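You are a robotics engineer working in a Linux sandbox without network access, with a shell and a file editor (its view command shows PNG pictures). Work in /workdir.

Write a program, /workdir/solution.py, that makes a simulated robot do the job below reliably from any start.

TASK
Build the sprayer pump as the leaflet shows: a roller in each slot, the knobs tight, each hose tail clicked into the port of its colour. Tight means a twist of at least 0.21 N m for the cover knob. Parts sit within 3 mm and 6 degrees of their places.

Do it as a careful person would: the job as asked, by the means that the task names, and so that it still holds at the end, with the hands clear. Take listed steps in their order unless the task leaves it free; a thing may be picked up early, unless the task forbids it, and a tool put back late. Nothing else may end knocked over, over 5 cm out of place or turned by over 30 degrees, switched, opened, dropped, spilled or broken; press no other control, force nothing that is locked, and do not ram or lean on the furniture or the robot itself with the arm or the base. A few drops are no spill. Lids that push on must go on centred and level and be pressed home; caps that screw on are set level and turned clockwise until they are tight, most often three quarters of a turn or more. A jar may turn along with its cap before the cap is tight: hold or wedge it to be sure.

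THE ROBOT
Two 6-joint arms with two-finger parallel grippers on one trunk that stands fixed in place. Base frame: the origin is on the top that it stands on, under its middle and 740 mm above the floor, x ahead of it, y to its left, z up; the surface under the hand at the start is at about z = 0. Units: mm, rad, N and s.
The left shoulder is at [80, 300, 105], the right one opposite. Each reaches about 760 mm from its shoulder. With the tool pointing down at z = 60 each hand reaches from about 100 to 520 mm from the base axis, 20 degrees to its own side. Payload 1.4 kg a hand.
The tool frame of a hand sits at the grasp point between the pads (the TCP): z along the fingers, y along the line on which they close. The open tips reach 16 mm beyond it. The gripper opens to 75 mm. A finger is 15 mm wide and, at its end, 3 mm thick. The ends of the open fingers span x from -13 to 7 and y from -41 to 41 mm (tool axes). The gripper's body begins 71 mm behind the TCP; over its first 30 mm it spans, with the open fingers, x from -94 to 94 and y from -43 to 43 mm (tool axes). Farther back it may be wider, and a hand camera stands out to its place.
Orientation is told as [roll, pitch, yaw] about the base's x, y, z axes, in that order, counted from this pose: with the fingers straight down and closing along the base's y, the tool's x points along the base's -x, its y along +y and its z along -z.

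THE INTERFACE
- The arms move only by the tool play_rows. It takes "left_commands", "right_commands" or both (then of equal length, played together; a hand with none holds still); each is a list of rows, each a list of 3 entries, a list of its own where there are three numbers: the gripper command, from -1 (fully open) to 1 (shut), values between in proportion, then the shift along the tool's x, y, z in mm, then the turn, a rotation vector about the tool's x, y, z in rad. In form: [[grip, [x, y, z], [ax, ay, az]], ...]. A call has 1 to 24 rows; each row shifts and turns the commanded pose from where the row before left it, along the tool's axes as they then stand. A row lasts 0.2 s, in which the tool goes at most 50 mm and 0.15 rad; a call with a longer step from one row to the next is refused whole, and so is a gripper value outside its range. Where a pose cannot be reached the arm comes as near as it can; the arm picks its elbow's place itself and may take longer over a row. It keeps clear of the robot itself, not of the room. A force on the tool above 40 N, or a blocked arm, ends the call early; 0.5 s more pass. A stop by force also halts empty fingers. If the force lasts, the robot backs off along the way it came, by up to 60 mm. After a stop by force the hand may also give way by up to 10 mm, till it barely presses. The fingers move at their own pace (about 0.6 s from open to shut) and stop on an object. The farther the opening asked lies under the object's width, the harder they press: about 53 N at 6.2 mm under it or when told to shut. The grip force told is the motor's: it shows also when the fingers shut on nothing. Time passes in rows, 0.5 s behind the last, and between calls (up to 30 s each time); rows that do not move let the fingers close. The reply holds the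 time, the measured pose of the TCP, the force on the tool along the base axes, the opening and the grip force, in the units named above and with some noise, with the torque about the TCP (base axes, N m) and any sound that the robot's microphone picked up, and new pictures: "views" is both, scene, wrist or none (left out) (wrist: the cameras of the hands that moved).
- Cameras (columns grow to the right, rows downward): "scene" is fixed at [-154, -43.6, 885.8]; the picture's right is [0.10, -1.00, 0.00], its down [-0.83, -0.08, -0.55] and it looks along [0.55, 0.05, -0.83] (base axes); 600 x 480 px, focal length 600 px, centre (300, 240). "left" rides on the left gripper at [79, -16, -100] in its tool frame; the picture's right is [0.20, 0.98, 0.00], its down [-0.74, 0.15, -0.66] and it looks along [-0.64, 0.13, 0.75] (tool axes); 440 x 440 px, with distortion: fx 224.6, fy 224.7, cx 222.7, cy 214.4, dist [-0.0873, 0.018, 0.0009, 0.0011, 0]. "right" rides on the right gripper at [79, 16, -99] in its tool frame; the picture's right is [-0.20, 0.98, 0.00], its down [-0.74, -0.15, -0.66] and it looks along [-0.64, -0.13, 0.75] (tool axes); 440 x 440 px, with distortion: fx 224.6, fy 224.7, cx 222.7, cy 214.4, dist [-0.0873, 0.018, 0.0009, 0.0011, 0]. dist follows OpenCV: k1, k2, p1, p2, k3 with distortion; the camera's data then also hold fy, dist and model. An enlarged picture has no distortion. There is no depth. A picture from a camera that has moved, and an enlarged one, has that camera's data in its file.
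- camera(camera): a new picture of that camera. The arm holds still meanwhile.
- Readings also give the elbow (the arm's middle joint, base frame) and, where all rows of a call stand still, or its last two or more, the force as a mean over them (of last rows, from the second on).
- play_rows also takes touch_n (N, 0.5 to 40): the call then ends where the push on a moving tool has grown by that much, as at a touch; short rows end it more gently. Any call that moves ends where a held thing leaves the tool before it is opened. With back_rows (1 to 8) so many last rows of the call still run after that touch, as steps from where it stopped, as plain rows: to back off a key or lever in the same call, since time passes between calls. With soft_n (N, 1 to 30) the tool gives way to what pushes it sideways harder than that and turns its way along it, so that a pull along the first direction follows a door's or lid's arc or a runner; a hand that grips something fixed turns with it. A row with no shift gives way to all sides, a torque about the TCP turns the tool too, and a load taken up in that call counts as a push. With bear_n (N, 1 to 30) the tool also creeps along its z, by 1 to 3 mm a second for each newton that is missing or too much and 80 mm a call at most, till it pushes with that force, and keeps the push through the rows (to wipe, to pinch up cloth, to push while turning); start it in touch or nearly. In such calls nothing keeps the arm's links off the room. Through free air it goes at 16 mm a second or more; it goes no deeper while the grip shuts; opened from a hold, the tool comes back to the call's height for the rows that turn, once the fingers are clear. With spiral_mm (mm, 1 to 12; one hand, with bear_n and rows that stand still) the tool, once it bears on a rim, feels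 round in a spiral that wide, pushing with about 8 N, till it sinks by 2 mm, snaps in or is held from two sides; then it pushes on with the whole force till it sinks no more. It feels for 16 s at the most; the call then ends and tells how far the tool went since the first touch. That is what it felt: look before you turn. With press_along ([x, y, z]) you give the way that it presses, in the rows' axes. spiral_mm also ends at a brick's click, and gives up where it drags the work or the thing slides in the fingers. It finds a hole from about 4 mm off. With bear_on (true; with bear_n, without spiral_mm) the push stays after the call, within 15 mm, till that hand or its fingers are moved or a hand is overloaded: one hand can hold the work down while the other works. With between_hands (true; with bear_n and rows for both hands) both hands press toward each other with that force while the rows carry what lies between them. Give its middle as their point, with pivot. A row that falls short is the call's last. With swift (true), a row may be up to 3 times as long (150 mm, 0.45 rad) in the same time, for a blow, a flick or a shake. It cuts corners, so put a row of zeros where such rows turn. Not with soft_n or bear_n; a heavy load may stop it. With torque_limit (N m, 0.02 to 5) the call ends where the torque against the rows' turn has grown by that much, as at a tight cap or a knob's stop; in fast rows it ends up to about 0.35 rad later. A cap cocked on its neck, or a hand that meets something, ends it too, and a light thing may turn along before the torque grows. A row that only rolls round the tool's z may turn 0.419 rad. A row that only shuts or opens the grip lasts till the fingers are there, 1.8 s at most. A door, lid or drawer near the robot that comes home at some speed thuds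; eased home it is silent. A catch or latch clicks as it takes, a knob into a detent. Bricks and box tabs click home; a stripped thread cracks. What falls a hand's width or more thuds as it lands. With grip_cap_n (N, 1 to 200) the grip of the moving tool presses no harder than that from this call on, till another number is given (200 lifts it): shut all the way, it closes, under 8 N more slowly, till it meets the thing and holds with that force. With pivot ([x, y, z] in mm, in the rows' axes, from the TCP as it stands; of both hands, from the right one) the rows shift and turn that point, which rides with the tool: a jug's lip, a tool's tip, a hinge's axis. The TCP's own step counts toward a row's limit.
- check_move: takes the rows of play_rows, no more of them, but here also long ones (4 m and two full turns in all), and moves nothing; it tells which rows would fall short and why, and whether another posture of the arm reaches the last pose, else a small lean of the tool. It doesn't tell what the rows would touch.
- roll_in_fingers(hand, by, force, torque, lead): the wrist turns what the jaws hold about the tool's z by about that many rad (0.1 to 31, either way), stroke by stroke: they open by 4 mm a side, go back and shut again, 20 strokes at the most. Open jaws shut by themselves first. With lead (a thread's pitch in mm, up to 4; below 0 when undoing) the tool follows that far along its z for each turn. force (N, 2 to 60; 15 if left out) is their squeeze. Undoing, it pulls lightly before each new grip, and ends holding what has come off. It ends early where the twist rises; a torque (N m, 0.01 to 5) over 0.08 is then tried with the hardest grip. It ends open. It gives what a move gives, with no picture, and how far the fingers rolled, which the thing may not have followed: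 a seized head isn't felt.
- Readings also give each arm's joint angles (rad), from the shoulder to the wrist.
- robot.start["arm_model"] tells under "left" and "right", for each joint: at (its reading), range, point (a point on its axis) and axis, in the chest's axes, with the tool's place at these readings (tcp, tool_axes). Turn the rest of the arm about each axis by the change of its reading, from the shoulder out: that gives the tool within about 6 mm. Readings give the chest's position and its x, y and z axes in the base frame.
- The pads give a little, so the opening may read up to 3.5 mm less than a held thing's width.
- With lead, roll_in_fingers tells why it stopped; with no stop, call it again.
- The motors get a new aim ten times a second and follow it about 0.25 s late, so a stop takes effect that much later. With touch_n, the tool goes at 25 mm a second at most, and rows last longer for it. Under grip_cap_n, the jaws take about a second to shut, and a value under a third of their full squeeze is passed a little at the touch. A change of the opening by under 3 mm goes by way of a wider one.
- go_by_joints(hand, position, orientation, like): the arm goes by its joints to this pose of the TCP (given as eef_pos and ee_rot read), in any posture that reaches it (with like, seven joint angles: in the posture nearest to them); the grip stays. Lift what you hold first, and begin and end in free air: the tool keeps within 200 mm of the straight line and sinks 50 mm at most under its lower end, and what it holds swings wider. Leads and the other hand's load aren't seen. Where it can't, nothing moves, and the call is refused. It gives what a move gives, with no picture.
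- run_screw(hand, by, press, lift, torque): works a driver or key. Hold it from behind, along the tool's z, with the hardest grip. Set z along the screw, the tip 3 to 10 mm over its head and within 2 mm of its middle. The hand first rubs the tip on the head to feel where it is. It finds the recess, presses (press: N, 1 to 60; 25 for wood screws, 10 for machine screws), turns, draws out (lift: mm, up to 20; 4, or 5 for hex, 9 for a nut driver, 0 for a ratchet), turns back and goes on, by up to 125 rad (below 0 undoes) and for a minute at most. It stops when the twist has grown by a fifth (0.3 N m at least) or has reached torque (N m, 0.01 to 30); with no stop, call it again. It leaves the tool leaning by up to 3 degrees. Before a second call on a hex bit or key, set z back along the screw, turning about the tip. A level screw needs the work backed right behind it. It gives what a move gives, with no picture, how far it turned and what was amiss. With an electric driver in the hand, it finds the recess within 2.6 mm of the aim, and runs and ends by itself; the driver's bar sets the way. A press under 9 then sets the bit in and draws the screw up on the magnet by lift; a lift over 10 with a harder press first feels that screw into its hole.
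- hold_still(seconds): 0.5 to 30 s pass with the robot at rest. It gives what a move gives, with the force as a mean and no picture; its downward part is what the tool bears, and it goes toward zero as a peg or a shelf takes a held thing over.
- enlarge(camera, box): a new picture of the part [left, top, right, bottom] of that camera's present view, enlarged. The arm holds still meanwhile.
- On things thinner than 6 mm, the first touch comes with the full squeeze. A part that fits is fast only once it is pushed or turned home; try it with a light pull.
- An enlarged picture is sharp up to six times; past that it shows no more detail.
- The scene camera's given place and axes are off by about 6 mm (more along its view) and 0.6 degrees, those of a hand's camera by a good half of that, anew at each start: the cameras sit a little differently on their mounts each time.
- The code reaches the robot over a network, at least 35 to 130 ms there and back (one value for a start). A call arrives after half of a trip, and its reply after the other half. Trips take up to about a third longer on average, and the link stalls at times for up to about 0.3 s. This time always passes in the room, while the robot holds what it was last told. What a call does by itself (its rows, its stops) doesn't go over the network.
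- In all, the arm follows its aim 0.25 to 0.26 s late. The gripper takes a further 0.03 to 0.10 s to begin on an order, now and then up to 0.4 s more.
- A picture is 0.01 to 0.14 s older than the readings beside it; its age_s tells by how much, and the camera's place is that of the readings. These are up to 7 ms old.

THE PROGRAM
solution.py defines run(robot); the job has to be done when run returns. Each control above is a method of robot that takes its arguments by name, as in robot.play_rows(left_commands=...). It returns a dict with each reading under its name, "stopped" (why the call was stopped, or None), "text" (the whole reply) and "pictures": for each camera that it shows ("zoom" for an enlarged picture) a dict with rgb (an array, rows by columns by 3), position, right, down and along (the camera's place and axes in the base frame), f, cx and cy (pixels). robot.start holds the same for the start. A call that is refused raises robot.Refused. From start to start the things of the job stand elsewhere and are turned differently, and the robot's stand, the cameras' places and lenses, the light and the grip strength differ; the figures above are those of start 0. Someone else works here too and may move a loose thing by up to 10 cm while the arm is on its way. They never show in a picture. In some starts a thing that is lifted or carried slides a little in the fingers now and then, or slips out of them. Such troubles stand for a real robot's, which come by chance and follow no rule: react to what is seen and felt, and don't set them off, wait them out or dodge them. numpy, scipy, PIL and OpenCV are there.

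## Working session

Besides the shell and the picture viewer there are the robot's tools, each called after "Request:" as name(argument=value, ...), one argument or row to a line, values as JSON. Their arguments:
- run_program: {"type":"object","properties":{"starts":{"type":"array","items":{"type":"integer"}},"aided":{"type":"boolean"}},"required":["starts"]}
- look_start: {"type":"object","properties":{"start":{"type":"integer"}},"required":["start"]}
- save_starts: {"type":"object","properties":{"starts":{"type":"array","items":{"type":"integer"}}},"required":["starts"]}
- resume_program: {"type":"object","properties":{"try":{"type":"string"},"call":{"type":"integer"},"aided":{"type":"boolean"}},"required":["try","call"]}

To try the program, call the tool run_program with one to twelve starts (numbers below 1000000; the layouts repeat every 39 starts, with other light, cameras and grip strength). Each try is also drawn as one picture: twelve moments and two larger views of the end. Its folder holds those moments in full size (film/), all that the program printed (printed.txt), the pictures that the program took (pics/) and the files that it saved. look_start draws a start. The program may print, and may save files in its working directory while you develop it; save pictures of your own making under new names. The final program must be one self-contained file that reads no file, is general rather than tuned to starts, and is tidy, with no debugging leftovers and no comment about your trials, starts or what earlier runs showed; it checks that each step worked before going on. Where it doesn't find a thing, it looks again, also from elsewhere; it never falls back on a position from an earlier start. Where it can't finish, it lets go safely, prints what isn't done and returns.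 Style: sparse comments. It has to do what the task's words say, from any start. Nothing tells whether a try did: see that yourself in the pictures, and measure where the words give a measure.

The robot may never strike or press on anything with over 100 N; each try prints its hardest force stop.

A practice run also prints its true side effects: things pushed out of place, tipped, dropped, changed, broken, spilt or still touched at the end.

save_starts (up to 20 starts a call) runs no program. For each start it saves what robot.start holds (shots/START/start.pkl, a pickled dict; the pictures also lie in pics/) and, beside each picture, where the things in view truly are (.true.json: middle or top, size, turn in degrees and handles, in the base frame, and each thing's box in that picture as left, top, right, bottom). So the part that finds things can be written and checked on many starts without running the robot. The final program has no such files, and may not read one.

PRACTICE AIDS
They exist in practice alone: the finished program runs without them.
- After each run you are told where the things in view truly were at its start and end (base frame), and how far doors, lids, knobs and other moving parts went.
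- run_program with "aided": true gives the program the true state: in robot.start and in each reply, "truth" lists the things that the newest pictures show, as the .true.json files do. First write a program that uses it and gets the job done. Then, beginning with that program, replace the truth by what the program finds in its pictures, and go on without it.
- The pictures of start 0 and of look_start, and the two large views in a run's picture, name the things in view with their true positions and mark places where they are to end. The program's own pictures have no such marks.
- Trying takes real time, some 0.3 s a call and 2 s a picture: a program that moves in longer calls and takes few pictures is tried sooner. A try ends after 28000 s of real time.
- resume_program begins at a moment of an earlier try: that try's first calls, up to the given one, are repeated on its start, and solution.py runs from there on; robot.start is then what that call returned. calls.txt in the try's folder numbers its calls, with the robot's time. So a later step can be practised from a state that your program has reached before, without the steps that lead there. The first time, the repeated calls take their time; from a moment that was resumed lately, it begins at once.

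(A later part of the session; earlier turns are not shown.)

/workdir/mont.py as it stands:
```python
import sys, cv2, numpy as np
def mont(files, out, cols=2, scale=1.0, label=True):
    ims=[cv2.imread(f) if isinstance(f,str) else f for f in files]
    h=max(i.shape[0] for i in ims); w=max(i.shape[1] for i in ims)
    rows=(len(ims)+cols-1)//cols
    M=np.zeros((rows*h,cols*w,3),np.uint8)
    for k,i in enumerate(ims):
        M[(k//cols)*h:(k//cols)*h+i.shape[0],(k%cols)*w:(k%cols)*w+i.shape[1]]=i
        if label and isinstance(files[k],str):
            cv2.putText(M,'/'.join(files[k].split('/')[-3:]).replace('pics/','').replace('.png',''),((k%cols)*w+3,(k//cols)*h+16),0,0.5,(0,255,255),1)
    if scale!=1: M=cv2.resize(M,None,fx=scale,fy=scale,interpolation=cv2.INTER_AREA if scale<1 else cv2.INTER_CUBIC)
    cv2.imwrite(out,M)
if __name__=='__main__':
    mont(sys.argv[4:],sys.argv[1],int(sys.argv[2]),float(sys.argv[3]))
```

```bash
cd /workdir; mkdir -p dev; cat > dev/lib0.py <<'EOF'
import numpy as np, pickle, time
from scipy.spatial.transform import Rotation as Rot
R0=np.diag([-1.,1,-1])
def rv(v): return Rot.from_rotvec(v).as_matrix()
def lg(R): return Rot.from_matrix(R).as_rotvec()
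def TT(R=None,p=(0,0,0)):
    T=np.eye(4)
    if R is not None: T[:3,:3]=R
    T[:3,3]=p; return T
def pose(r,h='left'):
    return TT(Rot.from_euler('xyz',r[h+'_ee_rot']).as_matrix()@R0,r[h+'_eef_pos'])
def mk(p,yaw=0,pitch=0,roll=0):
    return TT(Rot.from_euler('xyz',[roll,pitch,yaw]).as_matrix()@R0,p)
def campose(p):
    R=np.stack([p['right'],p['down'],p['along']],1); u,s,v=np.linalg.svd(R)
    return TT(u@v,p['position'])
class Kin:
    def __init__(s,start,h):
        m=start['arm_model'][h]; use=[i for i in range(7) if np.linalg.norm(m['axis'][i])>.5]; s.use=use
        s.q0=np.array(m['at'])[use]; s.rng=np.array(m['range'])[use]
        s.pt=np.array(m['point'])[use]+start['chest position']; s.ax=np.array(m['axis'])[use]; s.ax/=np.linalg.norm(s.ax,axis=1)[:,None]
        u,_,v=np.linalg.svd(np.array(m['tool_axes']).T)
        s.T0=TT(u@v,np.array(m['tcp'])+start['chest position'])
    def fk(s,q,jac=False):
        T=np.eye(4); A=[];P=[]
        for i in range(6):
            A.append(T[:3,:3]@s.ax[i]); P.append(T[:3,:3]@s.pt[i]+T[:3,3])
            R=rv(s.ax[i]*(q[i]-s.q0[i])); T=T@TT(R,s.pt[i]-R@s.pt[i])
        T=T@s.T0
        if jac:
            A=np.array(A); return T,np.vstack([np.cross(A,T[:3,3]-np.array(P)).T,A.T])
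        return T
    def ik(s,T,q=None):
        q=(s.q0 if q is None else q).copy(); W=np.array([1,1,1,200,200,200.])
        for i in range(40):
            F,J=s.fk(q,True); e=np.r_[T[:3,3]-F[:3,3],lg(T[:3,:3]@F[:3,:3].T)]*W
            if np.abs(e).max()<1e-3: break
            J=J*W[:,None]; d=np.linalg.solve(J.T@J+4*np.eye(6),J.T@e); q+=d*min(1,0.4/np.abs(d).max())
        return q,np.abs(e).max()
    def margin(s,T):
        q,e=s.ik(T)
        return -1 if e>0.1 else min((q-s.rng[:,0]).min(),(s.rng[:,1]-q).min())
def rows(A,B,g,step=35,ang=0.13,n=None):
    w=lg(A[:3,:3].T@B[:3,:3]); d=B[:3,3]-A[:3,3]
    n=n or int(max(1,np.ceil(np.linalg.norm(d)/step),np.ceil(np.linalg.norm(w)/ang)))
    return [[g,((A[:3,:3]@rv(w*i/n)).T@d/n).tolist(),(w/n).tolist()] for i in range(n)]
class Arm:
    def __init__(s,robot,h):
        s.robot=robot; s.h=h; s.r=robot.start; s.C=pose(s.r,h); s.g=-1; s.kin=Kin(robot.start,h); s.log=[]
        s.raw=robot.start['pictures'][h]; s.TC=np.linalg.inv(s.C)@campose(s.raw)
    @property
    def M(s): return pose(s.r,s.h)
    @property
    def q(s): return np.array(s.r[s.h+'_joint angles'])[s.kin.use]
    def rep(s,tag):
        M=s.M; r=s.r; h=s.h
        print(tag,'t',r['clock'],'p',M[:3,3],'err',np.round(M[:3,3]-s.C[:3,3],1),np.round(np.degrees(lg(M[:3,:3]@s.C[:3,:3].T)),2),'F',r[h+'_force'],r[h+'_torque'],'w',r[h+'_grip_width'],r[h+'_grip_force'],r['stopped'] or '',[l for l in r['text'].split('\n') if not l.startswith(('left','right','chest','clock'))])
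    def go(s,T,tag=None,g=None,kw={},**k):
        if g is not None: s.g=g
        m=s.kin.margin(T)
        if m<0.0: print('UNREACHABLE',tag,m)
        R=rows(s.C,T,s.g,**k)
        for i in range(0,len(R),24):
            s.r=s.robot.play_rows(**{s.h+'_commands':R[i:i+24]},**kw)
        s.C=T.copy()
        if tag: s.rep(tag)
        return s.r
    def fit(s,p,yaw):
        b=s.kin.pt[0]; az=np.arctan2(p[1]-b[1],p[0]-b[0]); axis=np.array([np.sin(az),-np.cos(az),0])
        for t in np.arange(0,0.9,0.02):
            T=mk(p,yaw); T[:3,:3]=rv(axis*t)@T[:3,:3]
            if s.kin.margin(T)>0.04: return T
        return mk(p,yaw)
    def zoom(s,p,rad,tag=''):
        c=np.linalg.inv(s.M@s.TC)@np.r_[p,1]; x,y=c[:2]/c[2]; r2=x*x+y*y; k=s.raw['dist']; d=1+k[0]*r2+k[1]*r2*r2
        u=s.raw['f']*x*d+s.raw['cx']; v=s.raw['f']*y*d+s.raw['cy']; w=min(219,s.raw['f']*rad/c[2])
        u=np.clip(u,w,440-w); v=np.clip(v,w,440-w)
        r=s.robot.enlarge(camera=s.h,box=[int(u-w),int(v-w),int(u-w)+int(2*w),int(v-w)+int(2*w)])
        s.log.append(dict(tag=tag,h=s.h,pic=r['pictures']['zoom'],q=s.q,M=s.M,C=s.C.copy(),r={k:v for k,v in s.r.items() if k not in('pictures','text')}))
    def full(s,tag=''):
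        r=s.robot.enlarge(camera=s.h,box=[0,0,440,440])
        s.log.append(dict(tag=tag,h=s.h,pic=r['pictures']['zoom'],q=s.q,M=s.M,C=s.C.copy(),r={k:v for k,v in s.r.items() if k not in('pictures','text')}))
EOF
cat > dev/t1.py <<'EOF'
import sys; sys.path.insert(0,'/workdir/dev')
from lib0 import *
st=pickle.load(open('/workdir/shots/0/start.pkl','rb'))
k=Kin(st,'left')
print(k.fk(np.array([0.559, 0.578, 1.019, 1.517, 1.566, 0.061])))
for r in (150,200,250,300,350,400,450,500,530,560):
    zs=[z for z in range(20,260,2) if k.margin(mk([60+r,300,z]))>0.0]
    print(r,zs[:1],zs[-1:])
EOF
python3 dev/t1.py
cat > solution.py <<'EOF'
import sys; sys.path.insert(0,'/workdir/dev')
from lib0 import *
def run(robot):
    np.set_printoptions(suppress=True,precision=2,linewidth=200)
    L=Arm(robot,'left'); P=np.array([370,40,50.])
    L.go(L.fit([380,250,150],0),'a')
    for yaw,back,z in [(-0.7,40,130),(-0.7,0,140),(0,50,125),(0.7,50,130),(1.2,40,130),(-1.4,50,125),(-2.0,50,130),(-2.5,50,130),(-0.7,70,120),(-0.7,30,110)]:
        d=np.array([np.cos(yaw),np.sin(yaw),0]); p=P-d*back; p[2]=z
        L.go(L.fit(p,yaw),'v'); L.go(L.C)
        L.zoom(P,115,'pump'); L.zoom(P+[0,0,10],68,'housing')
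    for name,P,rad in [('tails',[258,95,45],60),('bearing',[329,166,24],30),('rollers',[473,240,30],75),('rotor',[537,134,60],55),('cover',[261,-140,39],70),('knob',[202,-4,26],28)]:
        P=np.array(P,float); az=np.arctan2(P[1]-300,P[0]-60)
        for dy,back,z in [(0,20,140),(0.7,50,P[2]+65),(-0.7,50,P[2]+65),(0,-25,140)]:
            yaw=az+dy; d=np.array([np.cos(yaw),np.sin(yaw),0]); p=P-d*back; p[2]=max(z,125)
            L.go(L.fit(p,yaw),name); L.go(L.C); L.zoom(P,rad,name)
        L.full(name+'full')
        L.go(L.fit([330,100,145],-0.6))
    pickle.dump(L.log,open('log.pkl','wb'))
EOF
```

```text
[[-8.78262577e-01  4.77726977e-01  2.07793261e-02  3.74770857e+02]
 [ 4.77409748e-01  8.78485378e-01 -1.85303460e-02  9.89886960e+01]
 [-2.71067803e-02 -6.35425660e-03 -9.99612348e-01  1.38447099e+02]
 [ 0.00000000e+00  0.00000000e+00  0.00000000e+00  1.00000000e+00]]
150 [20] [170]
200 [20] [178]
250 [20] [178]
300 [20] [168]
350 [20] [146]
400 [20] [112]
450 [20] [50]
500 [] []
530 [] []
560 [] []
```

Request:
run_program(
  starts=[0],
  aided=true,
)

```text
start 0: the program crashed; ended at 81 s after 100 calls; force stops 0; side effects: none; picture: runs/004_start0/film.png
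truly, at the start (base frame, mm): rotor middle [537.0, 134.0, 60.0], turned -135.0 degrees; roller middle [527.0, 258.0, 30.0], turned -135.0 degrees; roller middle [491.0, 223.0, 30.0], turned -135.0 degrees; roller middle [456.0, 187.0, 30.0], turned -135.0 degrees; roller middle [490.0, 295.0, 30.0], turned -135.0 degrees; roller middle [455.0, 260.0, 30.0], turned -135.0 degrees; roller middle [419.0, 224.0, 30.0], turned -135.0 degrees; pump cover middle [261.0, -140.0, 39.0], turned -135.0 degrees; bearing middle [329.0, 166.0, 24.0], turned -135.0 degrees; cover knob middle [202.0, -4.0, 26.0], turned -135.0 degrees; cover knob middle [158.0, -47.0, 26.0], turned -135.0 degrees; cover knob middle [114.0, -91.0, 26.0], turned -135.0 degrees; green hose tail middle [279.0, 117.0, 43.0], turned -135.0 degrees; red hose tail middle [237.0, 74.0, 43.0], turned -135.0 degrees; lid middle [315.0, -428.0, 173.0], turned -135.0 degrees; spray can middle [315.0, -428.0, 89.0], turned -135.0 degrees
truly, at the end (base frame, mm): rotor middle [537.0, 134.0, 60.0], turned -135.0 degrees; roller middle [527.0, 258.0, 30.0], turned -135.0 degrees; roller middle [491.0, 223.0, 30.0], turned -135.0 degrees; roller middle [456.0, 187.0, 30.0], turned -135.0 degrees; roller middle [490.0, 295.0, 30.0], turned -135.0 degrees; roller middle [455.0, 260.0, 30.0], turned -135.0 degrees; roller middle [419.0, 224.0, 30.0], turned -135.0 degrees; pump cover middle [261.0, -140.0, 39.0], turned -135.0 degrees; bearing middle [329.0, 166.0, 24.0], turned -135.0 degrees; cover knob middle [202.0, -4.0, 26.0], turned -135.0 degrees; cover knob middle [158.0, -47.0, 26.0], turned -135.0 degrees; cover knob middle [114.0, -91.0, 26.0], turned -135.0 degrees; green hose tail middle [279.0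, 117.0, 43.0], turned -135.0 degrees; red hose tail middle [237.0, 74.0, 43.0], turned -135.0 degrees; lid middle [315.0, -428.0, 173.0], turned -135.0 degrees; spray can middle [315.0, -428.0, 89.0], turned -135.0 degrees
g t 42.1 p [308.2 175.8 141.5] err [-2.9  0.9  1.5] [0.61 0.72 0.47] F [3.5, -2.1, 1.7] [0.04, 0.04, 0.06] w 75.0 0.0  []
bearing t 44.7 p [279.7 157.1 127. ] err [-0.7  2.9  2. ] [ 0.41  0.51 -1.6 ] F [5.9, -0.9, 2.5] [0.06, 0.05, -0.05] w 75.0 0.1  []
bearing t 48.2 p [308.9 210.3 125.3] err [-0.2 -1.6  0.3] [0.43 0.44 1.79] F [4.5, -3.5, 2.6] [0.1, 0.01, 0.08] w 75.0 0.0  []
bearing t 50.8 p [354.9 156.4 139.4] err [ 3.5  1.5 -0.6] [-0.03 -0.56 -1.82] F [-5.9, 3.6, -3.0] [0.0, -0.05, -0.05] w 75.0 0.0  []
rollers t 54.3 p [454.3 241.6 140.4] err [ 1.1 -1.3  0.4] [ 0.31 -0.62  0.  ] F [-8.5, 1.0, -4.8] [-0.06, -0.03, 0.04] w 75.0 0.0  []
rollers t 56.9 p [433.5 215.4 125.4] err [3.  1.8 0.4] [ 0.29 -0.16 -1.82] F [9.8, -0.7, 3.1] [0.03, -0.04, -0.06] w 75.0 0.1  []
rollers t 60.5 p [437.6 276.3 124.6] err [-2.2 -1.1 -0.4] [0.52 0.71 1.85] F [8.5, -1.2, 2.2] [0.08, 0.08, 0.08] w 75.0 0.1  []
rollers t 63.2 p [496.2 238.  142.2] err [-1.5  1.6  2.2] [-0.07  0.24 -1.84] F [-9.6, 2.1, -4.3] [-0.01, 0.03, -0.07] w 75.0 0.1  []
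rotor t 68.3 p [523.6 139.6 143.2] err [ 5.5 -1.   3.2] [-0.27 -1.12  0.2 ] F [-5.1, 1.4, -1.1] [-0.03, -0.05, 0.04] w 75.0 0.1  []
rotor t 71.2 p [489.5 120.3 123.2] err [-0.8  4.2 -1.8] [ 1.16  0.64 -1.48] F [12.7, -4.4, 3.6] [0.11, 0.02, -0.04] w 75.0 0.0  []
rotor t 73.6 p [496.4 131.6 126.4] err [-15.1 -45.4   1.4] [-12.65   3.42  57.81] F [-10.5, 3.6, -4.6] [-0.05, -0.06, 0.03] w 75.0 0.2  []
rotor t 77.0 p [563.5 148.4 141.1] err [ 2.9 22.6  1.1] [-12.55   4.04  54.97] F [-1.5, 0.5, 0.6] [-0.06, -0.06, -0.09] w 75.0 0.0  []
cover t 80.0 p [559.3 141.6 141.6] err [306.6 263.4   1.6] [-14.39  -4.21 102.91] F [-4.6, 1.6, 0.8] [0.04, -0.06, -0.05] w 75.0 0.0  []
Traceback (most recent call last):
  File "solution.py", line 15, in run
    L.go(L.fit(p,yaw),name); L.go(L.C); L.zoom(P,rad,name)
                                        ~~~~~~^^^^^^^^^^^^
  File "/workdir/dev/lib0.py", line 78, in zoom
    r=s.robot.enlarge(camera=s.h,box=[int(u-w),int(v-w),int(u-w)+int(2*w),int(v-w)+int(2*w)])
Refused: 615 is not a number from 0 to 440
```

```bash
cd /workdir; R=runs/$(ls runs | tail -1); cut -c1-200 $R/printed.txt | head -40; python3 mont.py tmp/a.png 4 1 $R/pics/0{01,02,03,04,05,06,07,08,09,10,11,12}_zoom.png; ls $R/pics | head
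```

```text
a t 1.0 p [382.9 249.2 145.9] err [ 2.9 -0.8 -4.1] [-0.57  0.   -0.86] F [1.0, 0.7, -2.1] [-0.01, -0.07, -0.07] w 75.0 0.1  []
v t 2.7 p [339.6  65.2 128.6] err [ 0.2 -0.6 -1.4] [-0.8  -0.16  1.2 ] F [-6.3, 5.1, -3.0] [-0.05, -0.03, 0.05] w 75.0 0.1  []
v t 4.7 p [368.   41.  141.1] err [-2.   1.   1.1] [-0.13  0.48  0.64] F [-3.5, 3.7, -1.6] [0.02, 0.1, 0.04] w 75.0 0.1  []
v t 7.3 p [319.9  41.9 125. ] err [-0.1  1.9  0. ] [ 0.41  0.4  -1.72] F [7.4, -5.8, 2.2] [0.03, 0.09, -0.05] w 75.0 0.1  []
v t 10.1 p [332.    8.9 128.8] err [ 0.2  1.1 -1.2] [-0.18 -0.15 -0.8 ] F [2.0, -0.1, -0.9] [-0.04, -0.05, -0.05] w 75.0 0.0  []
v t 12.3 p [355.7   3.4 130. ] err [0.2 0.7 0. ] [-0.26 -0.33 -1.95] F [-4.6, 1.6, -3.4] [-0.04, -0.05, -0.09] w 75.0 0.1  []
v t 17.7 p [359.9  89.9 125.8] err [-1.6  0.6  0.8] [0.62 0.41 1.84] F [7.6, -6.1, 3.4] [0.04, 0.03, 0.05] w 75.0 0.0  []
v t 20.1 p [390.5  85.3 132.3] err [-0.3 -0.2  2.3] [-0.06 -0.41  2.  ] F [-3.2, 2.5, -1.0] [-0.03, -0.04, 0.06] w 75.0 0.0  []
v t 22.3 p [411.3  70.4 131.4] err [1.2 0.5 1.4] [-0.12 -0.31  1.83] F [-3.6, 1.5, -0.6] [0.06, -0.06, 0.04] w 75.0 0.1  []
v t 26.5 p [316.3  86.9 121.1] err [-0.2  1.8  1.1] [ 0.76  0.7  -2.01] F [5.3, -5.8, 1.1] [0.02, 0.05, -0.08] w 75.0 0.1  []
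v t 28.3 p [347.6  58.9 112.4] err [ 0.5 -0.4  2.4] [-0.36 -0.6  -0.57] F [-7.5, 5.0, -2.3] [0.03, -0.05, -0.09] w 75.0 0.1  []
tails t 30.5 p [245.  110.1 142.7] err [0.9 0.7 2.7] [-0.   -0.16 -0.41] F [3.1, -1.3, 1.3] [-0.03, -0.04, -0.09] w 75.0 0.1  []
tails t 33.1 p [208.7 101.8 125.5] err [0.4 1.7 0.5] [ 0.58  0.51 -1.79] F [5.4, -2.4, 2.2] [0.06, 0.06, -0.07] w 75.0 0.1  []
tails t 36.6 p [254.3 142.7 127. ] err [-0.3 -2.2  2. ] [0.16 0.13 1.99] F [3.2, -5.0, 1.7] [0.04, -0.03, 0.02] w 75.0 0.0  []
tails t 39.2 p [276.9  76.3 140.7] err [ 1.5 -0.7  0.7] [-0.51 -0.63 -1.79] F [-3.4, 5.8, -3.5] [-0.02, -0.03, -0.05] w 75.0 0.1  []
bearing t 42.1 p [308.2 175.8 141.5] err [-2.9  0.9  1.5] [0.61 0.72 0.47] F [3.5, -2.1, 1.7] [0.04, 0.04, 0.06] w 75.0 0.0  []
bearing t 44.7 p [279.7 157.1 127. ] err [-0.7  2.9  2. ] [ 0.41  0.51 -1.6 ] F [5.9, -0.9, 2.5] [0.06, 0.05, -0.05] w 75.0 0.1  []
bearing t 48.2 p [308.9 210.3 125.3] err [-0.2 -1.6  0.3] [0.43 0.44 1.79] F [4.5, -3.5, 2.6] [0.1, 0.01, 0.08] w 75.0 0.0  []
bearing t 50.8 p [354.9 156.4 139.4] err [ 3.5  1.5 -0.6] [-0.03 -0.56 -1.82] F [-5.9, 3.6, -3.0] [0.0, -0.05, -0.05] w 75.0 0.0  []
rollers t 54.3 p [454.3 241.6 140.4] err [ 1.1 -1.3  0.4] [ 0.31 -0.62  0.  ] F [-8.5, 1.0, -4.8] [-0.06, -0.03, 0.04] w 75.0 0.0  []
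rollers t 56.9 p [433.5 215.4 125.4] err [3.  1.8 0.4] [ 0.29 -0.16 -1.82] F [9.8, -0.7, 3.1] [0.03, -0.04, -0.06] w 75.0 0.1  []
rollers t 60.5 p [437.6 276.3 124.6] err [-2.2 -1.1 -0.4] [0.52 0.71 1.85] F [8.5, -1.2, 2.2] [0.08, 0.08, 0.08] w 75.0 0.1  []
rollers t 63.2 p [496.2 238.  142.2] err [-1.5  1.6  2.2] [-0.07  0.24 -1.84] F [-9.6, 2.1, -4.3] [-0.01, 0.03, -0.07] w 75.0 0.1  []
rotor t 68.3 p [523.6 139.6 143.2] err [ 5.5 -1.   3.2] [-0.27 -1.12  0.2 ] F [-5.1, 1.4, -1.1] [-0.03, -0.05, 0.04] w 75.0 0.1  []
rotor t 71.2 p [489.5 120.3 123.2] err [-0.8  4.2 -1.8] [ 1.16  0.64 -1.48] F [12.7, -4.4, 3.6] [0.11, 0.02, -0.04] w 75.0 0.0  []
rotor t 73.6 p [496.4 131.6 126.4] err [-15.1 -45.4   1.4] [-12.65   3.42  57.81] F [-10.5, 3.6, -4.6] [-0.05, -0.06, 0.03] w 75.0 0.2  []
rotor t 77.0 p [563.5 148.4 141.1] err [ 2.9 22.6  1.1] [-12.55   4.04  54.97] F [-1.5, 0.5, 0.6] [-0.06, -0.06, -0.09] w 75.0 0.0  []
cover t 80.0 p [559.3 141.6 141.6] err [306.6 263.4   1.6] [-14.39  -4.21 102.91] F [-4.6, 1.6, 0.8] [0.04, -0.06, -0.05] w 75.0 0.0  []
Traceback (most recent call last):
  File "solution.py", line 15, in run
    L.go(L.fit(p,yaw),name); L.go(L.C); L.zoom(P,rad,name)
                                        ~~~~~~^^^^^^^^^^^^
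  File "/workdir/dev/lib0.py", line 78, in zoom
    r=s.robot.enlarge(camera=s.h,box=[int(u-w),int(v-w),int(u-w)+int(2*w),int(v-w)+int(2*w)])
000_left.json
000_left.png
000_right.json
000_right.png
000_scene.json
000_scene.png
004_zoom.json
004_zoom.png
005_zoom.json
005_zoom.png[ WARN:0@0.078] global loadsave.cpp:275 findDecoder imread_('runs/004_start0/pics/001_zoom.png'): can't open/read file: check file path/integrity
[ WARN:0@0.078] global loadsave.cpp:275 findDecoder imread_('runs/004_start0/pics/002_zoom.png'): can't open/read file: check file path/integrity
[ WARN:0@0.078] global loadsave.cpp:275 findDecoder imread_('runs/004_start0/pics/003_zoom.png'): can't open/read file: check file path/integrity
[ WARN:0@0.117] global loadsave.cpp:275 findDecoder imread_('runs/004_start0/pics/006_zoom.png'): can't open/read file: check file path/integrity
[ WARN:0@0.117] global loadsave.cpp:275 findDecoder imread_('runs/004_start0/pics/007_zoom.png'): can't open/read file: check file path/integrity
[ WARN:0@0.117] global loadsave.cpp:275 findDecoder imread_('runs/004_start0/pics/008_zoom.png'): can't open/read file: check file path/integrity
[ WARN:0@0.183] global loadsave.cpp:275 findDecoder imread_('runs/004_start0/pics/011_zoom.png'): can't open/read file: check file path/integrity
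[ WARN:0@0.184] global loadsave.cpp:275 findDecoder imread_('runs/004_start0/pics/012_zoom.png'): can't open/read file: check file path/integrity
Traceback (most recent call last):
  File "/workdir/mont.py", line 14, in <module>
    mont(sys.argv[4:],sys.argv[1],int(sys.argv[2]),float(sys.argv[3]))
    ~~~~^^^^^^^^^^^^^^^^^^^^^^^^^^^^^^^^^^^^^^^^^^^^^^^^^^^^^^^^^^^^^^
  File "/workdir/mont.py", line 4, in mont
    h=max(i.shape[0] for i in ims); w=max(i.shape[1] for i in ims)
  File "/workdir/mont.py", line 4, in <genexpr>
    h=max(i.shape[0] for i in ims); w=max(i.shape[1] for i in ims)
          ^^^^^^^
AttributeError: 'NoneType' object has no attribute 'shape'
```

```bash
cd /workdir; R=runs/004_start0; F=($(ls $R/pics/*zoom.png)); echo ${#F[@]}; python3 mont.py tmp/a.png 4 1 ${F[@]:0:12}; python3 mont.py tmp/b.png 4 1 ${F[@]:20:16}; sed -n 88,102p $R/calls.txt
```

```text
40
88 71.9 s play_rows
89 71.9 s enlarge
90 73.6 s play_rows
91 74.3 s play_rows
92 74.4 s enlarge
93 77.0 s play_rows
94 77.8 s play_rows
95 77.8 s enlarge
96 77.9 s enlarge
97 78.7 s play_rows
98 80.0 s play_rows
99 80.7 s play_rows
```

View /workdir/tmp/a.png

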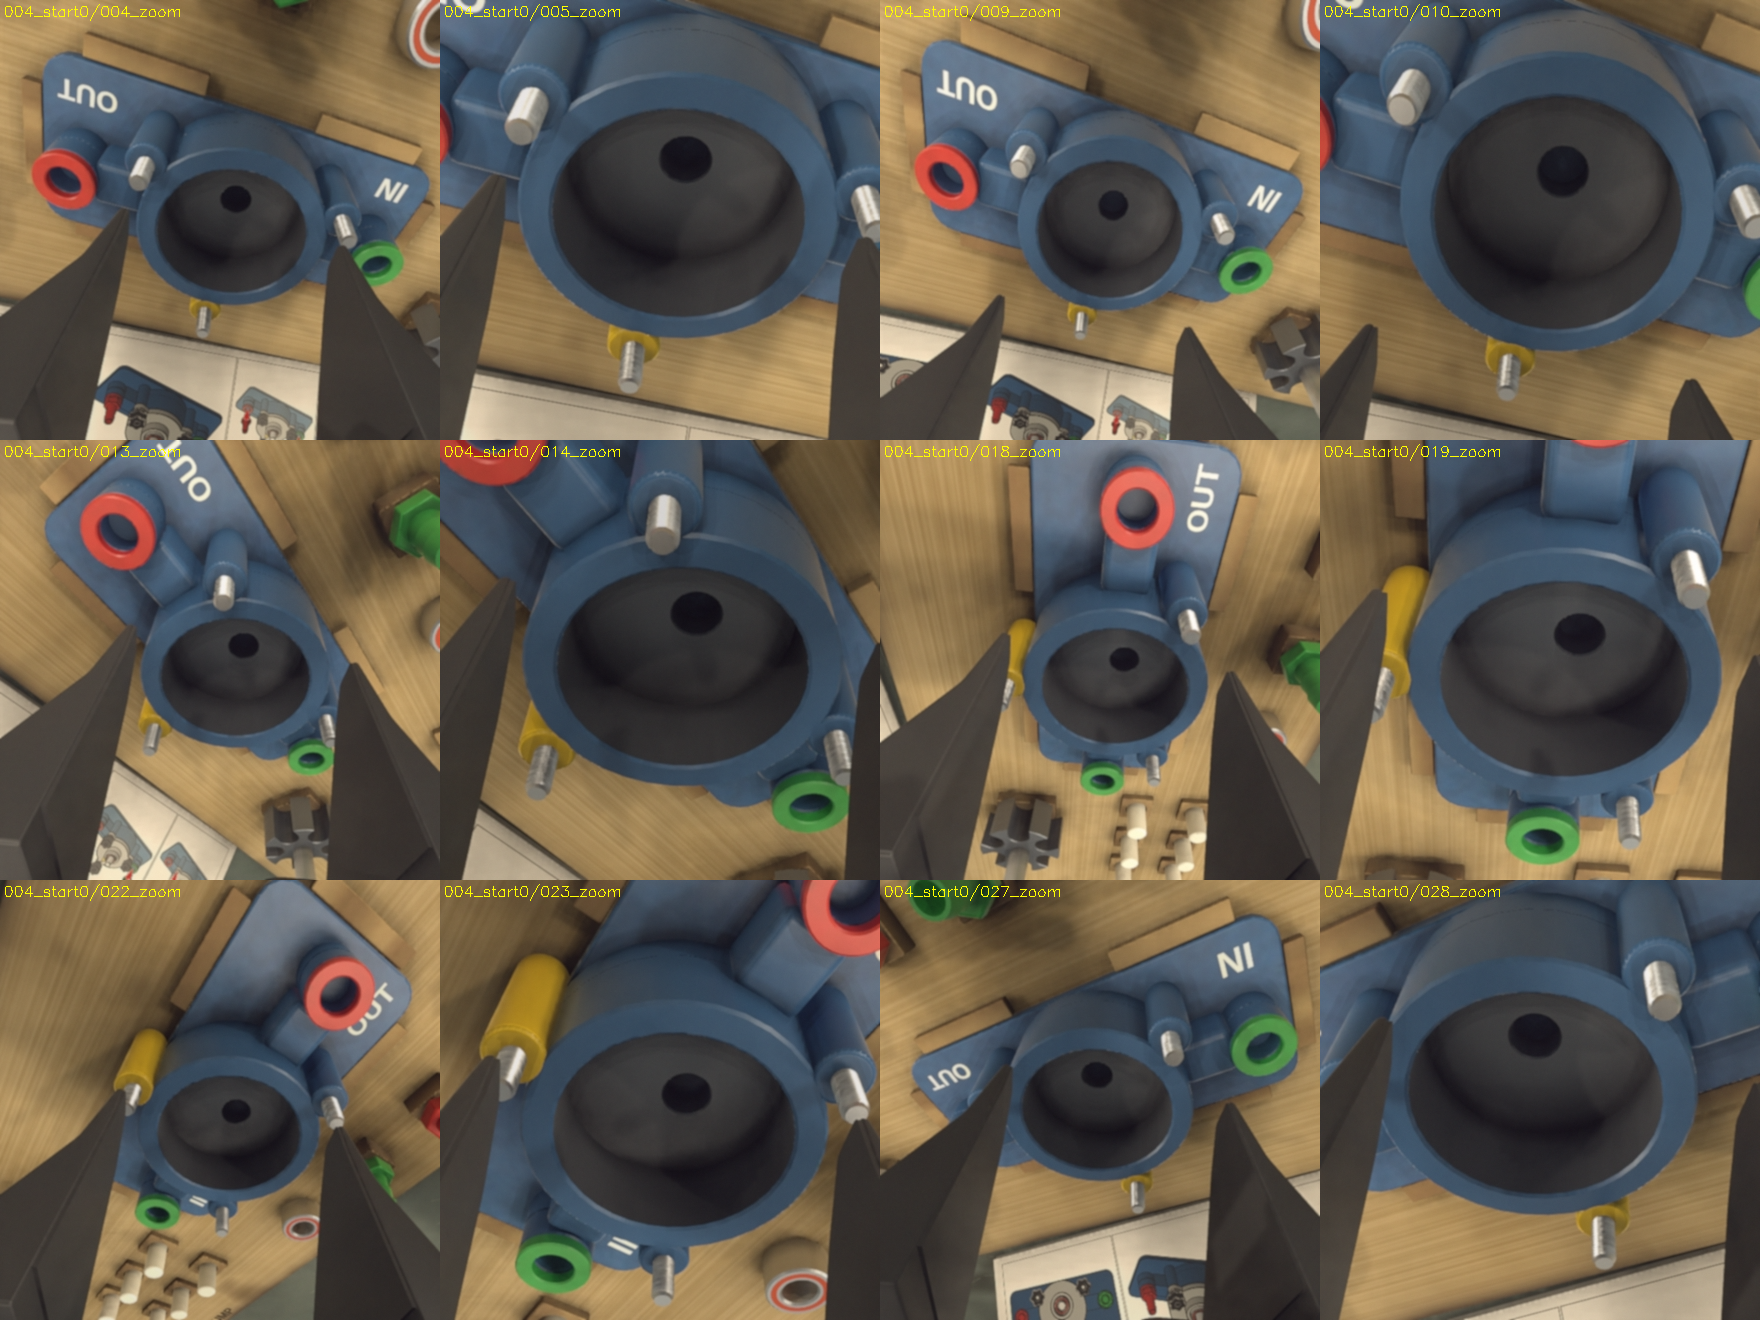

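View /workdir/tmp/b.png

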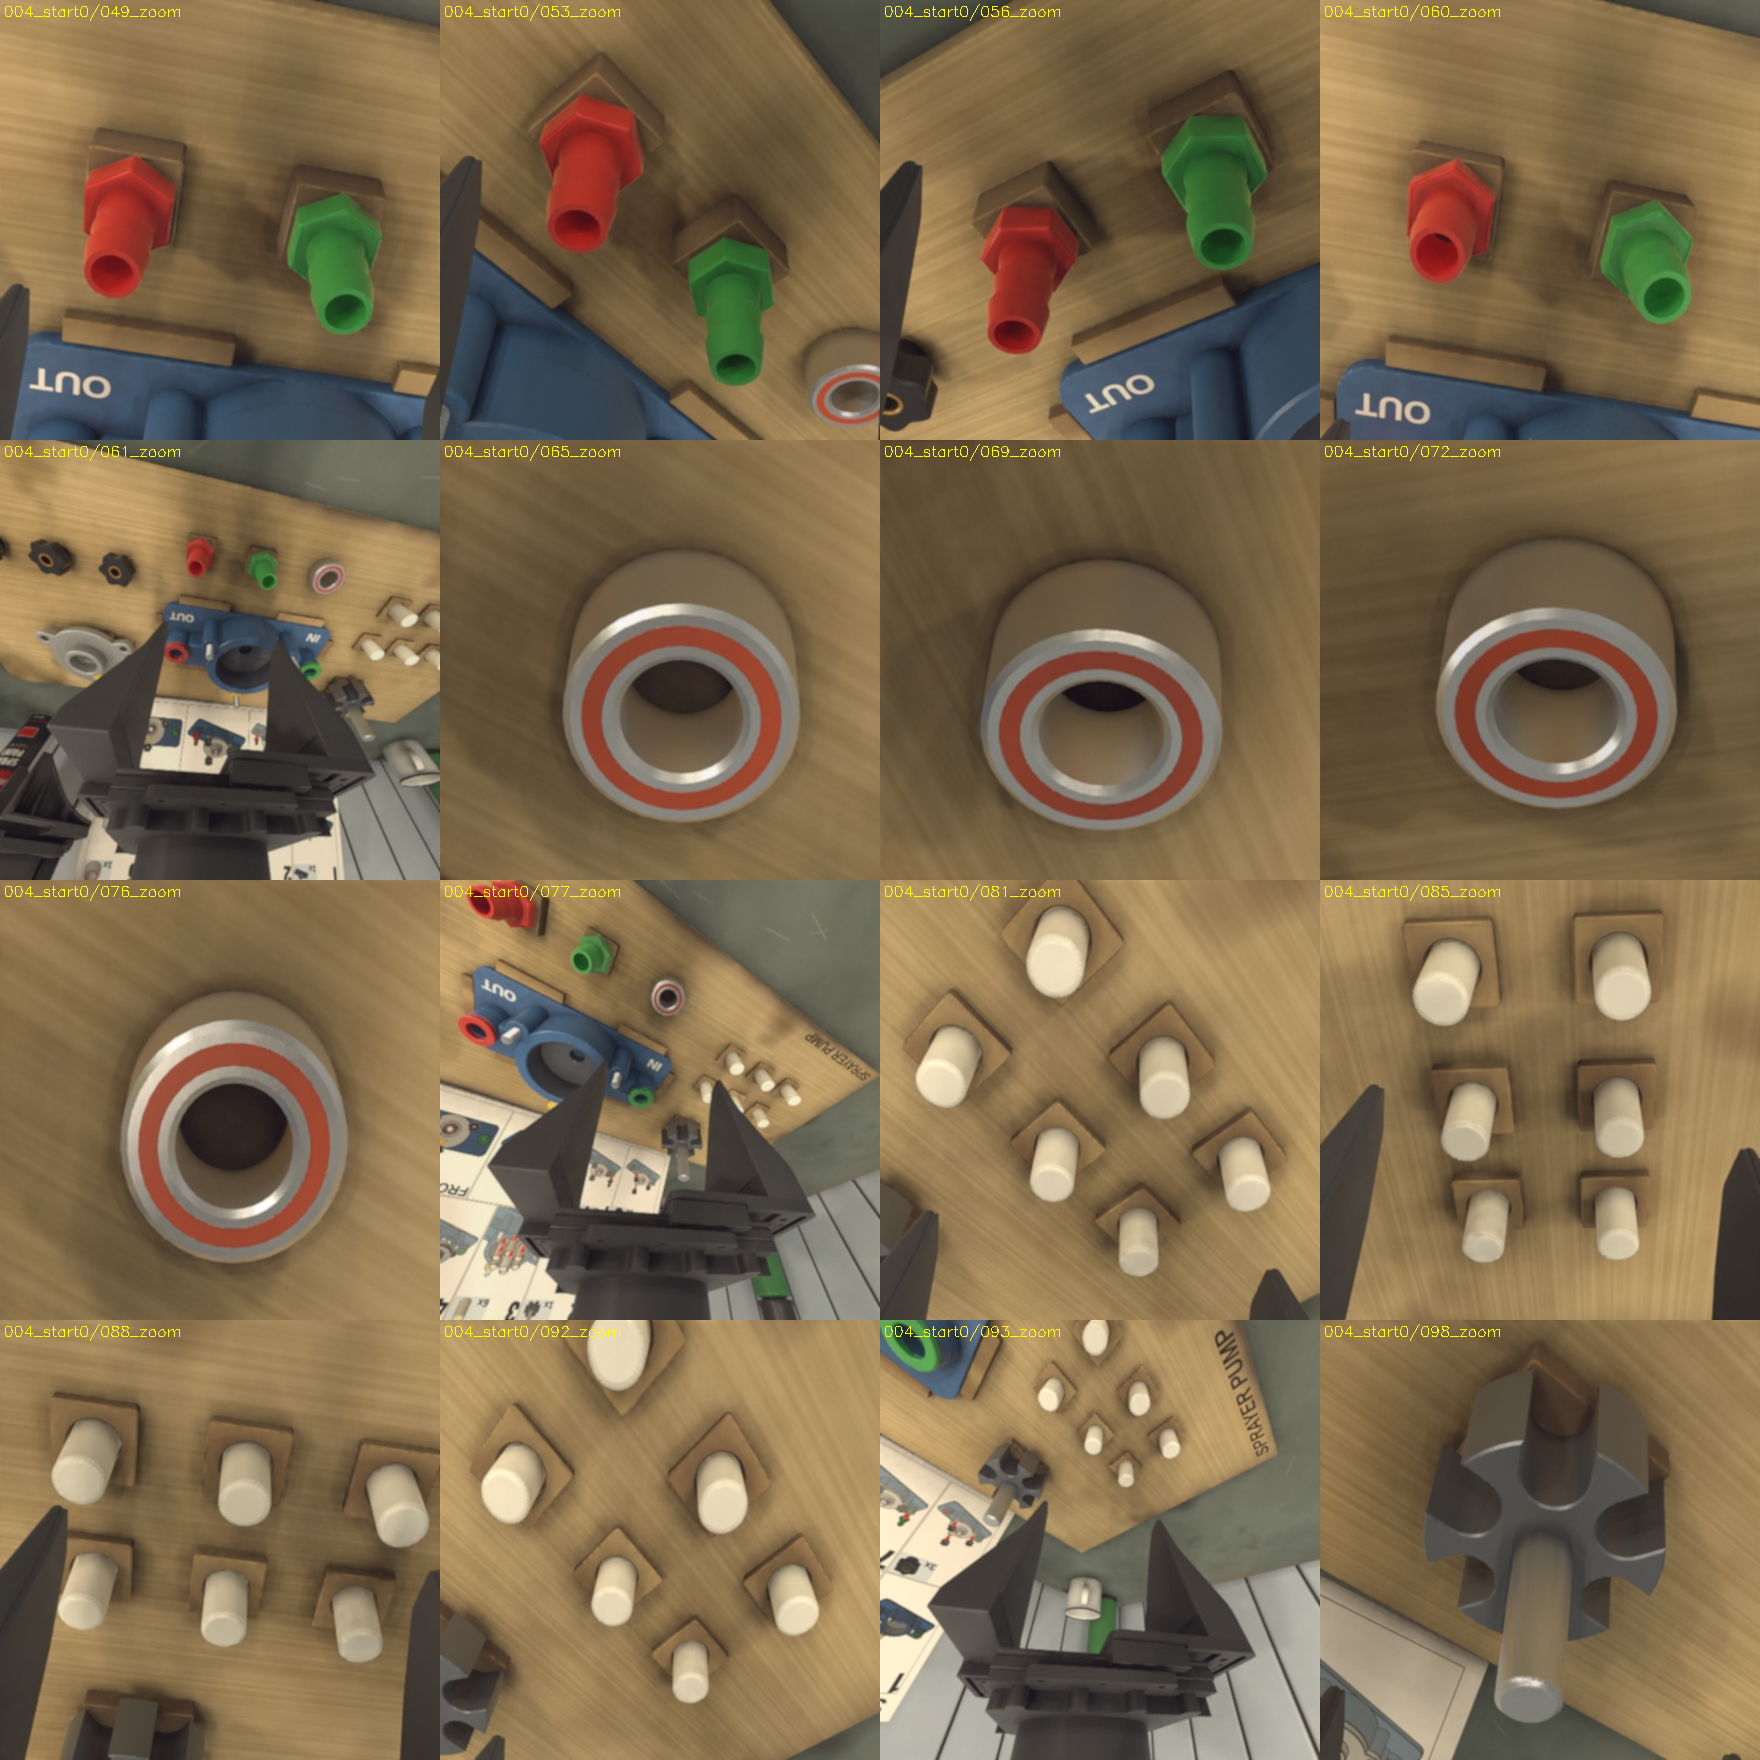

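```bash
cd /workdir; python3 - <<'EOF'
s=open('dev/lib0.py').read()
s=s.replace("""[l for l in r['text'].split('\\n') if not l.startswith(('left','right','chest','clock'))])""","""extra(r))""")
s+='''
import re
def extra(r):
    return [l for l in r['text'].split('\\n') if not re.match(r'(left|right)_(eef_pos|ee_rot|force|mean force|torque|grip_width|grip_force|joint angles|elbow):|chest|clock|(left|right) joints allow',l)]
def travel(s,T,tag=None):
    qa=s.kin.ik(s.C)[0]; qb=s.kin.ik(T)[0]
    d=T[:3,3]-s.C[:3,3]; w=lg(s.C[:3,:3].T@T[:3,:3])
    n=int(max(1,np.ceil(np.linalg.norm(d)/30),np.ceil(np.linalg.norm(w)/0.11)))
    R=[];A=s.C
    for i in range(1,n+1):
        B=TT(s.C[:3,:3]@rv(w*i/n),s.C[:3,3]+d*i/n)
        b=s.kin.pt[0]; az=np.arctan2(B[1,3]-b[1],B[0,3]-b[0]); axis=np.array([np.sin(az),-np.cos(az),0])
        if i<n:
            for k in range(40):
                if s.kin.margin(B)>0.03: break
                B[:3,:3]=rv(axis*0.02)@B[:3,:3]
        R+=rows(A,B,s.g,45,0.145); A=B
    R+=[[s.g,[0,0,0],[0,0,0]]]
    for i in range(0,len(R),24):
        s.r=s.robot.play_rows(**{s.h+'_commands':R[i:i+24]})
        if extra(s.r): print(extra(s.r))
    s.C=T.copy()
    if tag: s.rep(tag)
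Arm.travel=travel
'''
open('dev/lib0.py','w').write(s)
EOF
cat > solution.py <<'EOF'
import sys; sys.path.insert(0,'/workdir/dev')
from lib0 import *
def run(robot):
    np.set_printoptions(suppress=True,precision=2,linewidth=200)
    L=Arm(robot,'left'); P=np.array([370,40,50.])
    L.travel(L.fit([380,250,150],0),'a')
    L.travel(mk([350,60,125],-0.7,-0.2),'a')
    q0=L.kin.ik(L.C)[0]; st=np.array([1,1,1,2,2,5])*0.002; rec=[]
    k=0
    for d in [1]*10+[-1]*20+[1]*14+[-3,4,-5,6,-4,2,-1,-6,8,-2]:
        k+=d; qc=q0+k*st; L.go(L.kin.fk(qc)); q=L.kin.ik(L.M,qc)[0]
        rec.append((qc,q,L.q,L.r['left_force'],L.r['left_torque']))
    pickle.dump(rec,open('fric.pkl','wb'))
    try:
      for yaw,back,z in [(-0.7,40,130),(-0.7,0,140),(0,50,125),(0.7,50,130),(1.2,40,130),(-1.4,50,125),(-2.0,50,130),(-2.5,50,130),(-0.7,70,120),(-0.7,30,110),(-0.7,120,160),(0.3,120,130),(-1.7,120,130),(-0.7,60,220),(0,40,190),(-1.5,40,190)]:
        d=np.array([np.cos(yaw),np.sin(yaw),0]); p=P-d*back; p[2]=z
        L.travel(L.fit(p,yaw),'v')
        L.zoom(P,115,'pump')
      for name,P,rad in [('rotor',[537,134,60],55),('cover',[261,-140,39],70),('knob',[202,-4,26],28)]:
        L.travel(L.fit([330,100,145],-0.6))
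        P=np.array(P,float); az=np.arctan2(P[1]-300,P[0]-60)
        for dy,back,z in [(0,20,140),(0.7,50,P[2]+65),(-0.7,50,P[2]+65),(0,-25,140)]:
            yaw=az+dy; d=np.array([np.cos(yaw),np.sin(yaw),0]); p=P-d*back; p[2]=max(z,125)
            L.travel(L.fit(p,yaw),name); L.zoom(P,rad,name)
        L.full(name+'full')
    finally:
      pickle.dump(L.log,open('log.pkl','wb'))
EOF
```

```text
(no output)
```

Request:
run_program(
  starts=[0],
  aided=true,
)

```text
start 0: the program ran to its end; ended at 130 s after 119 calls; force stops 0; side effects: none; picture: runs/005_start0/film.png
truly, at the start (base frame, mm): rotor middle [537.0, 134.0, 60.0], turned -135.0 degrees; roller middle [527.0, 258.0, 30.0], turned -135.0 degrees; roller middle [491.0, 223.0, 30.0], turned -135.0 degrees; roller middle [456.0, 187.0, 30.0], turned -135.0 degrees; roller middle [490.0, 295.0, 30.0], turned -135.0 degrees; roller middle [455.0, 260.0, 30.0], turned -135.0 degrees; roller middle [419.0, 224.0, 30.0], turned -135.0 degrees; pump cover middle [261.0, -140.0, 39.0], turned -135.0 degrees; bearing middle [329.0, 166.0, 24.0], turned -135.0 degrees; cover knob middle [202.0, -4.0, 26.0], turned -135.0 degrees; cover knob middle [158.0, -47.0, 26.0], turned -135.0 degrees; cover knob middle [114.0, -91.0, 26.0], turned -135.0 degrees; green hose tail middle [279.0, 117.0, 43.0], turned -135.0 degrees; red hose tail middle [237.0, 74.0, 43.0], turned -135.0 degrees; lid middle [315.0, -428.0, 173.0], turned -135.0 degrees; spray can middle [315.0, -428.0, 89.0], turned -135.0 degrees
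truly, at the end (base frame, mm): rotor middle [537.0, 134.0, 60.0], turned -135.0 degrees; roller middle [527.0, 258.0, 30.0], turned -135.0 degrees; roller middle [491.0, 223.0, 30.0], turned -135.0 degrees; roller middle [456.0, 187.0, 30.0], turned -135.0 degrees; roller middle [490.0, 295.0, 30.0], turned -135.0 degrees; roller middle [455.0, 260.0, 30.0], turned -135.0 degrees; roller middle [419.0, 224.0, 30.0], turned -135.0 degrees; pump cover middle [261.0, -140.0, 39.0], turned -135.0 degrees; bearing middle [329.0, 166.0, 24.0], turned -135.0 degrees; cover knob middle [202.0, -4.0, 26.0], turned -135.0 degrees; cover knob middle [158.0, -47.0, 26.0], turned -135.0 degrees; cover knob middle [114.0, -91.0, 26.0], turned -135.0 degrees; green hose tail middle [279.0, 117.0, 43.0], turned -135.0 degrees; red hose tail middle [237.0, 74.0, 43.0], turned -135.0 degrees; lid middle [315.0, -428.0, 173.0], turned -135.0 degrees; spray can middle [315.0, -428.0, 89.0], turned -135.0 degrees
, -4.2, -0.1] [0.05, 0.01, -0.02] w 75.0 0.1  []
v t 69.7 p [346.8  59.1 109.7] err [-0.3 -0.2 -0.3] [-0.2  -0.5  -0.51] F [-7.1, 6.1, -3.6] [0.01, -0.11, -0.07] w 75.0 0.1  []
v t 71.3 p [278.3 116.6 158.4] err [ 0.1 -0.7 -1.6] [ 0.1  -0.24 -0.4 ] F [5.2, -4.1, 2.5] [0.01, -0.09, -0.08] w 75.0 0.0  []
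v t 74.2 p [254.7   7.4 128. ] err [-0.7  2.9 -2. ] [ 0.35  0.23 -0.8 ] F [-4.8, 6.9, -2.0] [0.08, 0.01, -0.05] w 75.0 0.0  []
v t 78.8 p [384.9 161.3 130.1] err [-0.6  2.3  0.1] [0.53 0.05 0.75] F [3.4, -2.4, 1.8] [0.11, -0.01, 0.05] w 75.0 0.1  []
v t 81.8 p [326.5  76.9 219.1] err [ 2.4 -1.8 -0.9] [-0.46 -0.06 -0.89] F [3.4, 0.2, -1.2] [-0.05, -0.05, -0.09] w 75.0 0.1  []
v t 84.0 p [329.2  41.5 189.5] err [-0.8  1.5 -0.5] [ 0.61 -0.19 -0.66] F [-6.2, 4.2, -4.9] [0.09, -0.02, -0.08] w 75.0 0.1  []
v t 87.7 p [366.6  79.4 188.2] err [-0.6 -0.5 -1.8] [-0.46  0.43  0.86] F [6.2, -6.2, 4.4] [-0.06, 0.03, 0.05] w 75.0 0.0  []
rotor t 92.8 p [522.  139.7 143. ] err [ 3.9 -0.9  3. ] [ 0.11 -0.83  0.24] F [-8.7, 2.4, -3.0] [0.03, -0.09, 0.05] w 75.0 0.1  []
rotor t 95.4 p [489.8 118.2 122.8] err [-0.5  2.1 -2.2] [ 0.99  0.27 -0.72] F [-2.0, 1.0, -1.6] [0.11, 0.01, -0.06] w 75.0 0.0  []
rotor t 99.2 p [509.5 174.3 123.3] err [-2.  -2.7 -1.7] [-0.45  0.79  0.67] F [11.0, -4.7, 3.9] [-0.03, 0.08, 0.05] w 75.0 0.1  []
rotor t 102.1 p [558.6 126.9 141.4] err [-2.   1.1  1.4] [ 0.15  0.43 -0.69] F [-0.6, 1.3, -0.5] [0.02, 0.05, -0.08] w 75.0 0.0  []
cover t 107.2 p [ 251.2 -126.3  140.1] err [-1.5 -4.5  0.1] [-0.68  0.11  0.43] F [2.0, -3.5, 2.1] [-0.12, 0.01, 0.05] w 75.0 0.0  []
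cover t 109.6 p [ 217.5 -117.   121.9] err [ 1.7  1.6 -3.1] [ 0.55 -0.31 -0.77] F [4.5, -9.8, 2.8] [0.03, -0.05, -0.08] w 75.0 0.1  []
cover t 113.3 p [271.4 -91.6 121.6] err [-3.   0.2 -3.4] [0.15 0.73 0.74] F [5.4, -12.6, 3.8] [0.0, 0.09, 0.04] w 75.0 0.0  []
cover t 116.3 p [ 271.  -160.6  137.5] err [-0.4  2.1 -2.5] [ 0.62  0.16 -0.91] F [3.5, -6.6, 1.8] [0.09, 0.1, -0.1] w 75.0 0.0  []
knob t 121.0 p [193.9  14.  140. ] err [ 0.4 -0.1  0. ] [0.01 0.26 0.45] F [-1.9, 6.9, -3.1] [0.01, 0.05, 0.08] w 75.0 0.1  []
knob t 123.5 p [157.4  17.6 125. ] err [0.8 0.6 0. ] [ 0.45  0.42 -0.76] F [2.8, -7.2, 2.1] [0.02, 0.06, -0.08] w 75.0 0.0  []
knob t 127.1 p [212.6  43.7 124.6] err [-2.4 -0.6 -0.4] [0.17 0.19 0.79] F [1.9, -6.7, 2.3] [0.02, 0.1, 0.1] w 75.0 0.1  []
knob t 129.4 p [213.6 -27.2 137.9] err [ 1.  -0.5 -2.1] [-0.54 -0.06 -0.82] F [-2.0, 7.2, -3.1] [-0.05, -0.03, -0.08] w 75.0 0.0  []
```

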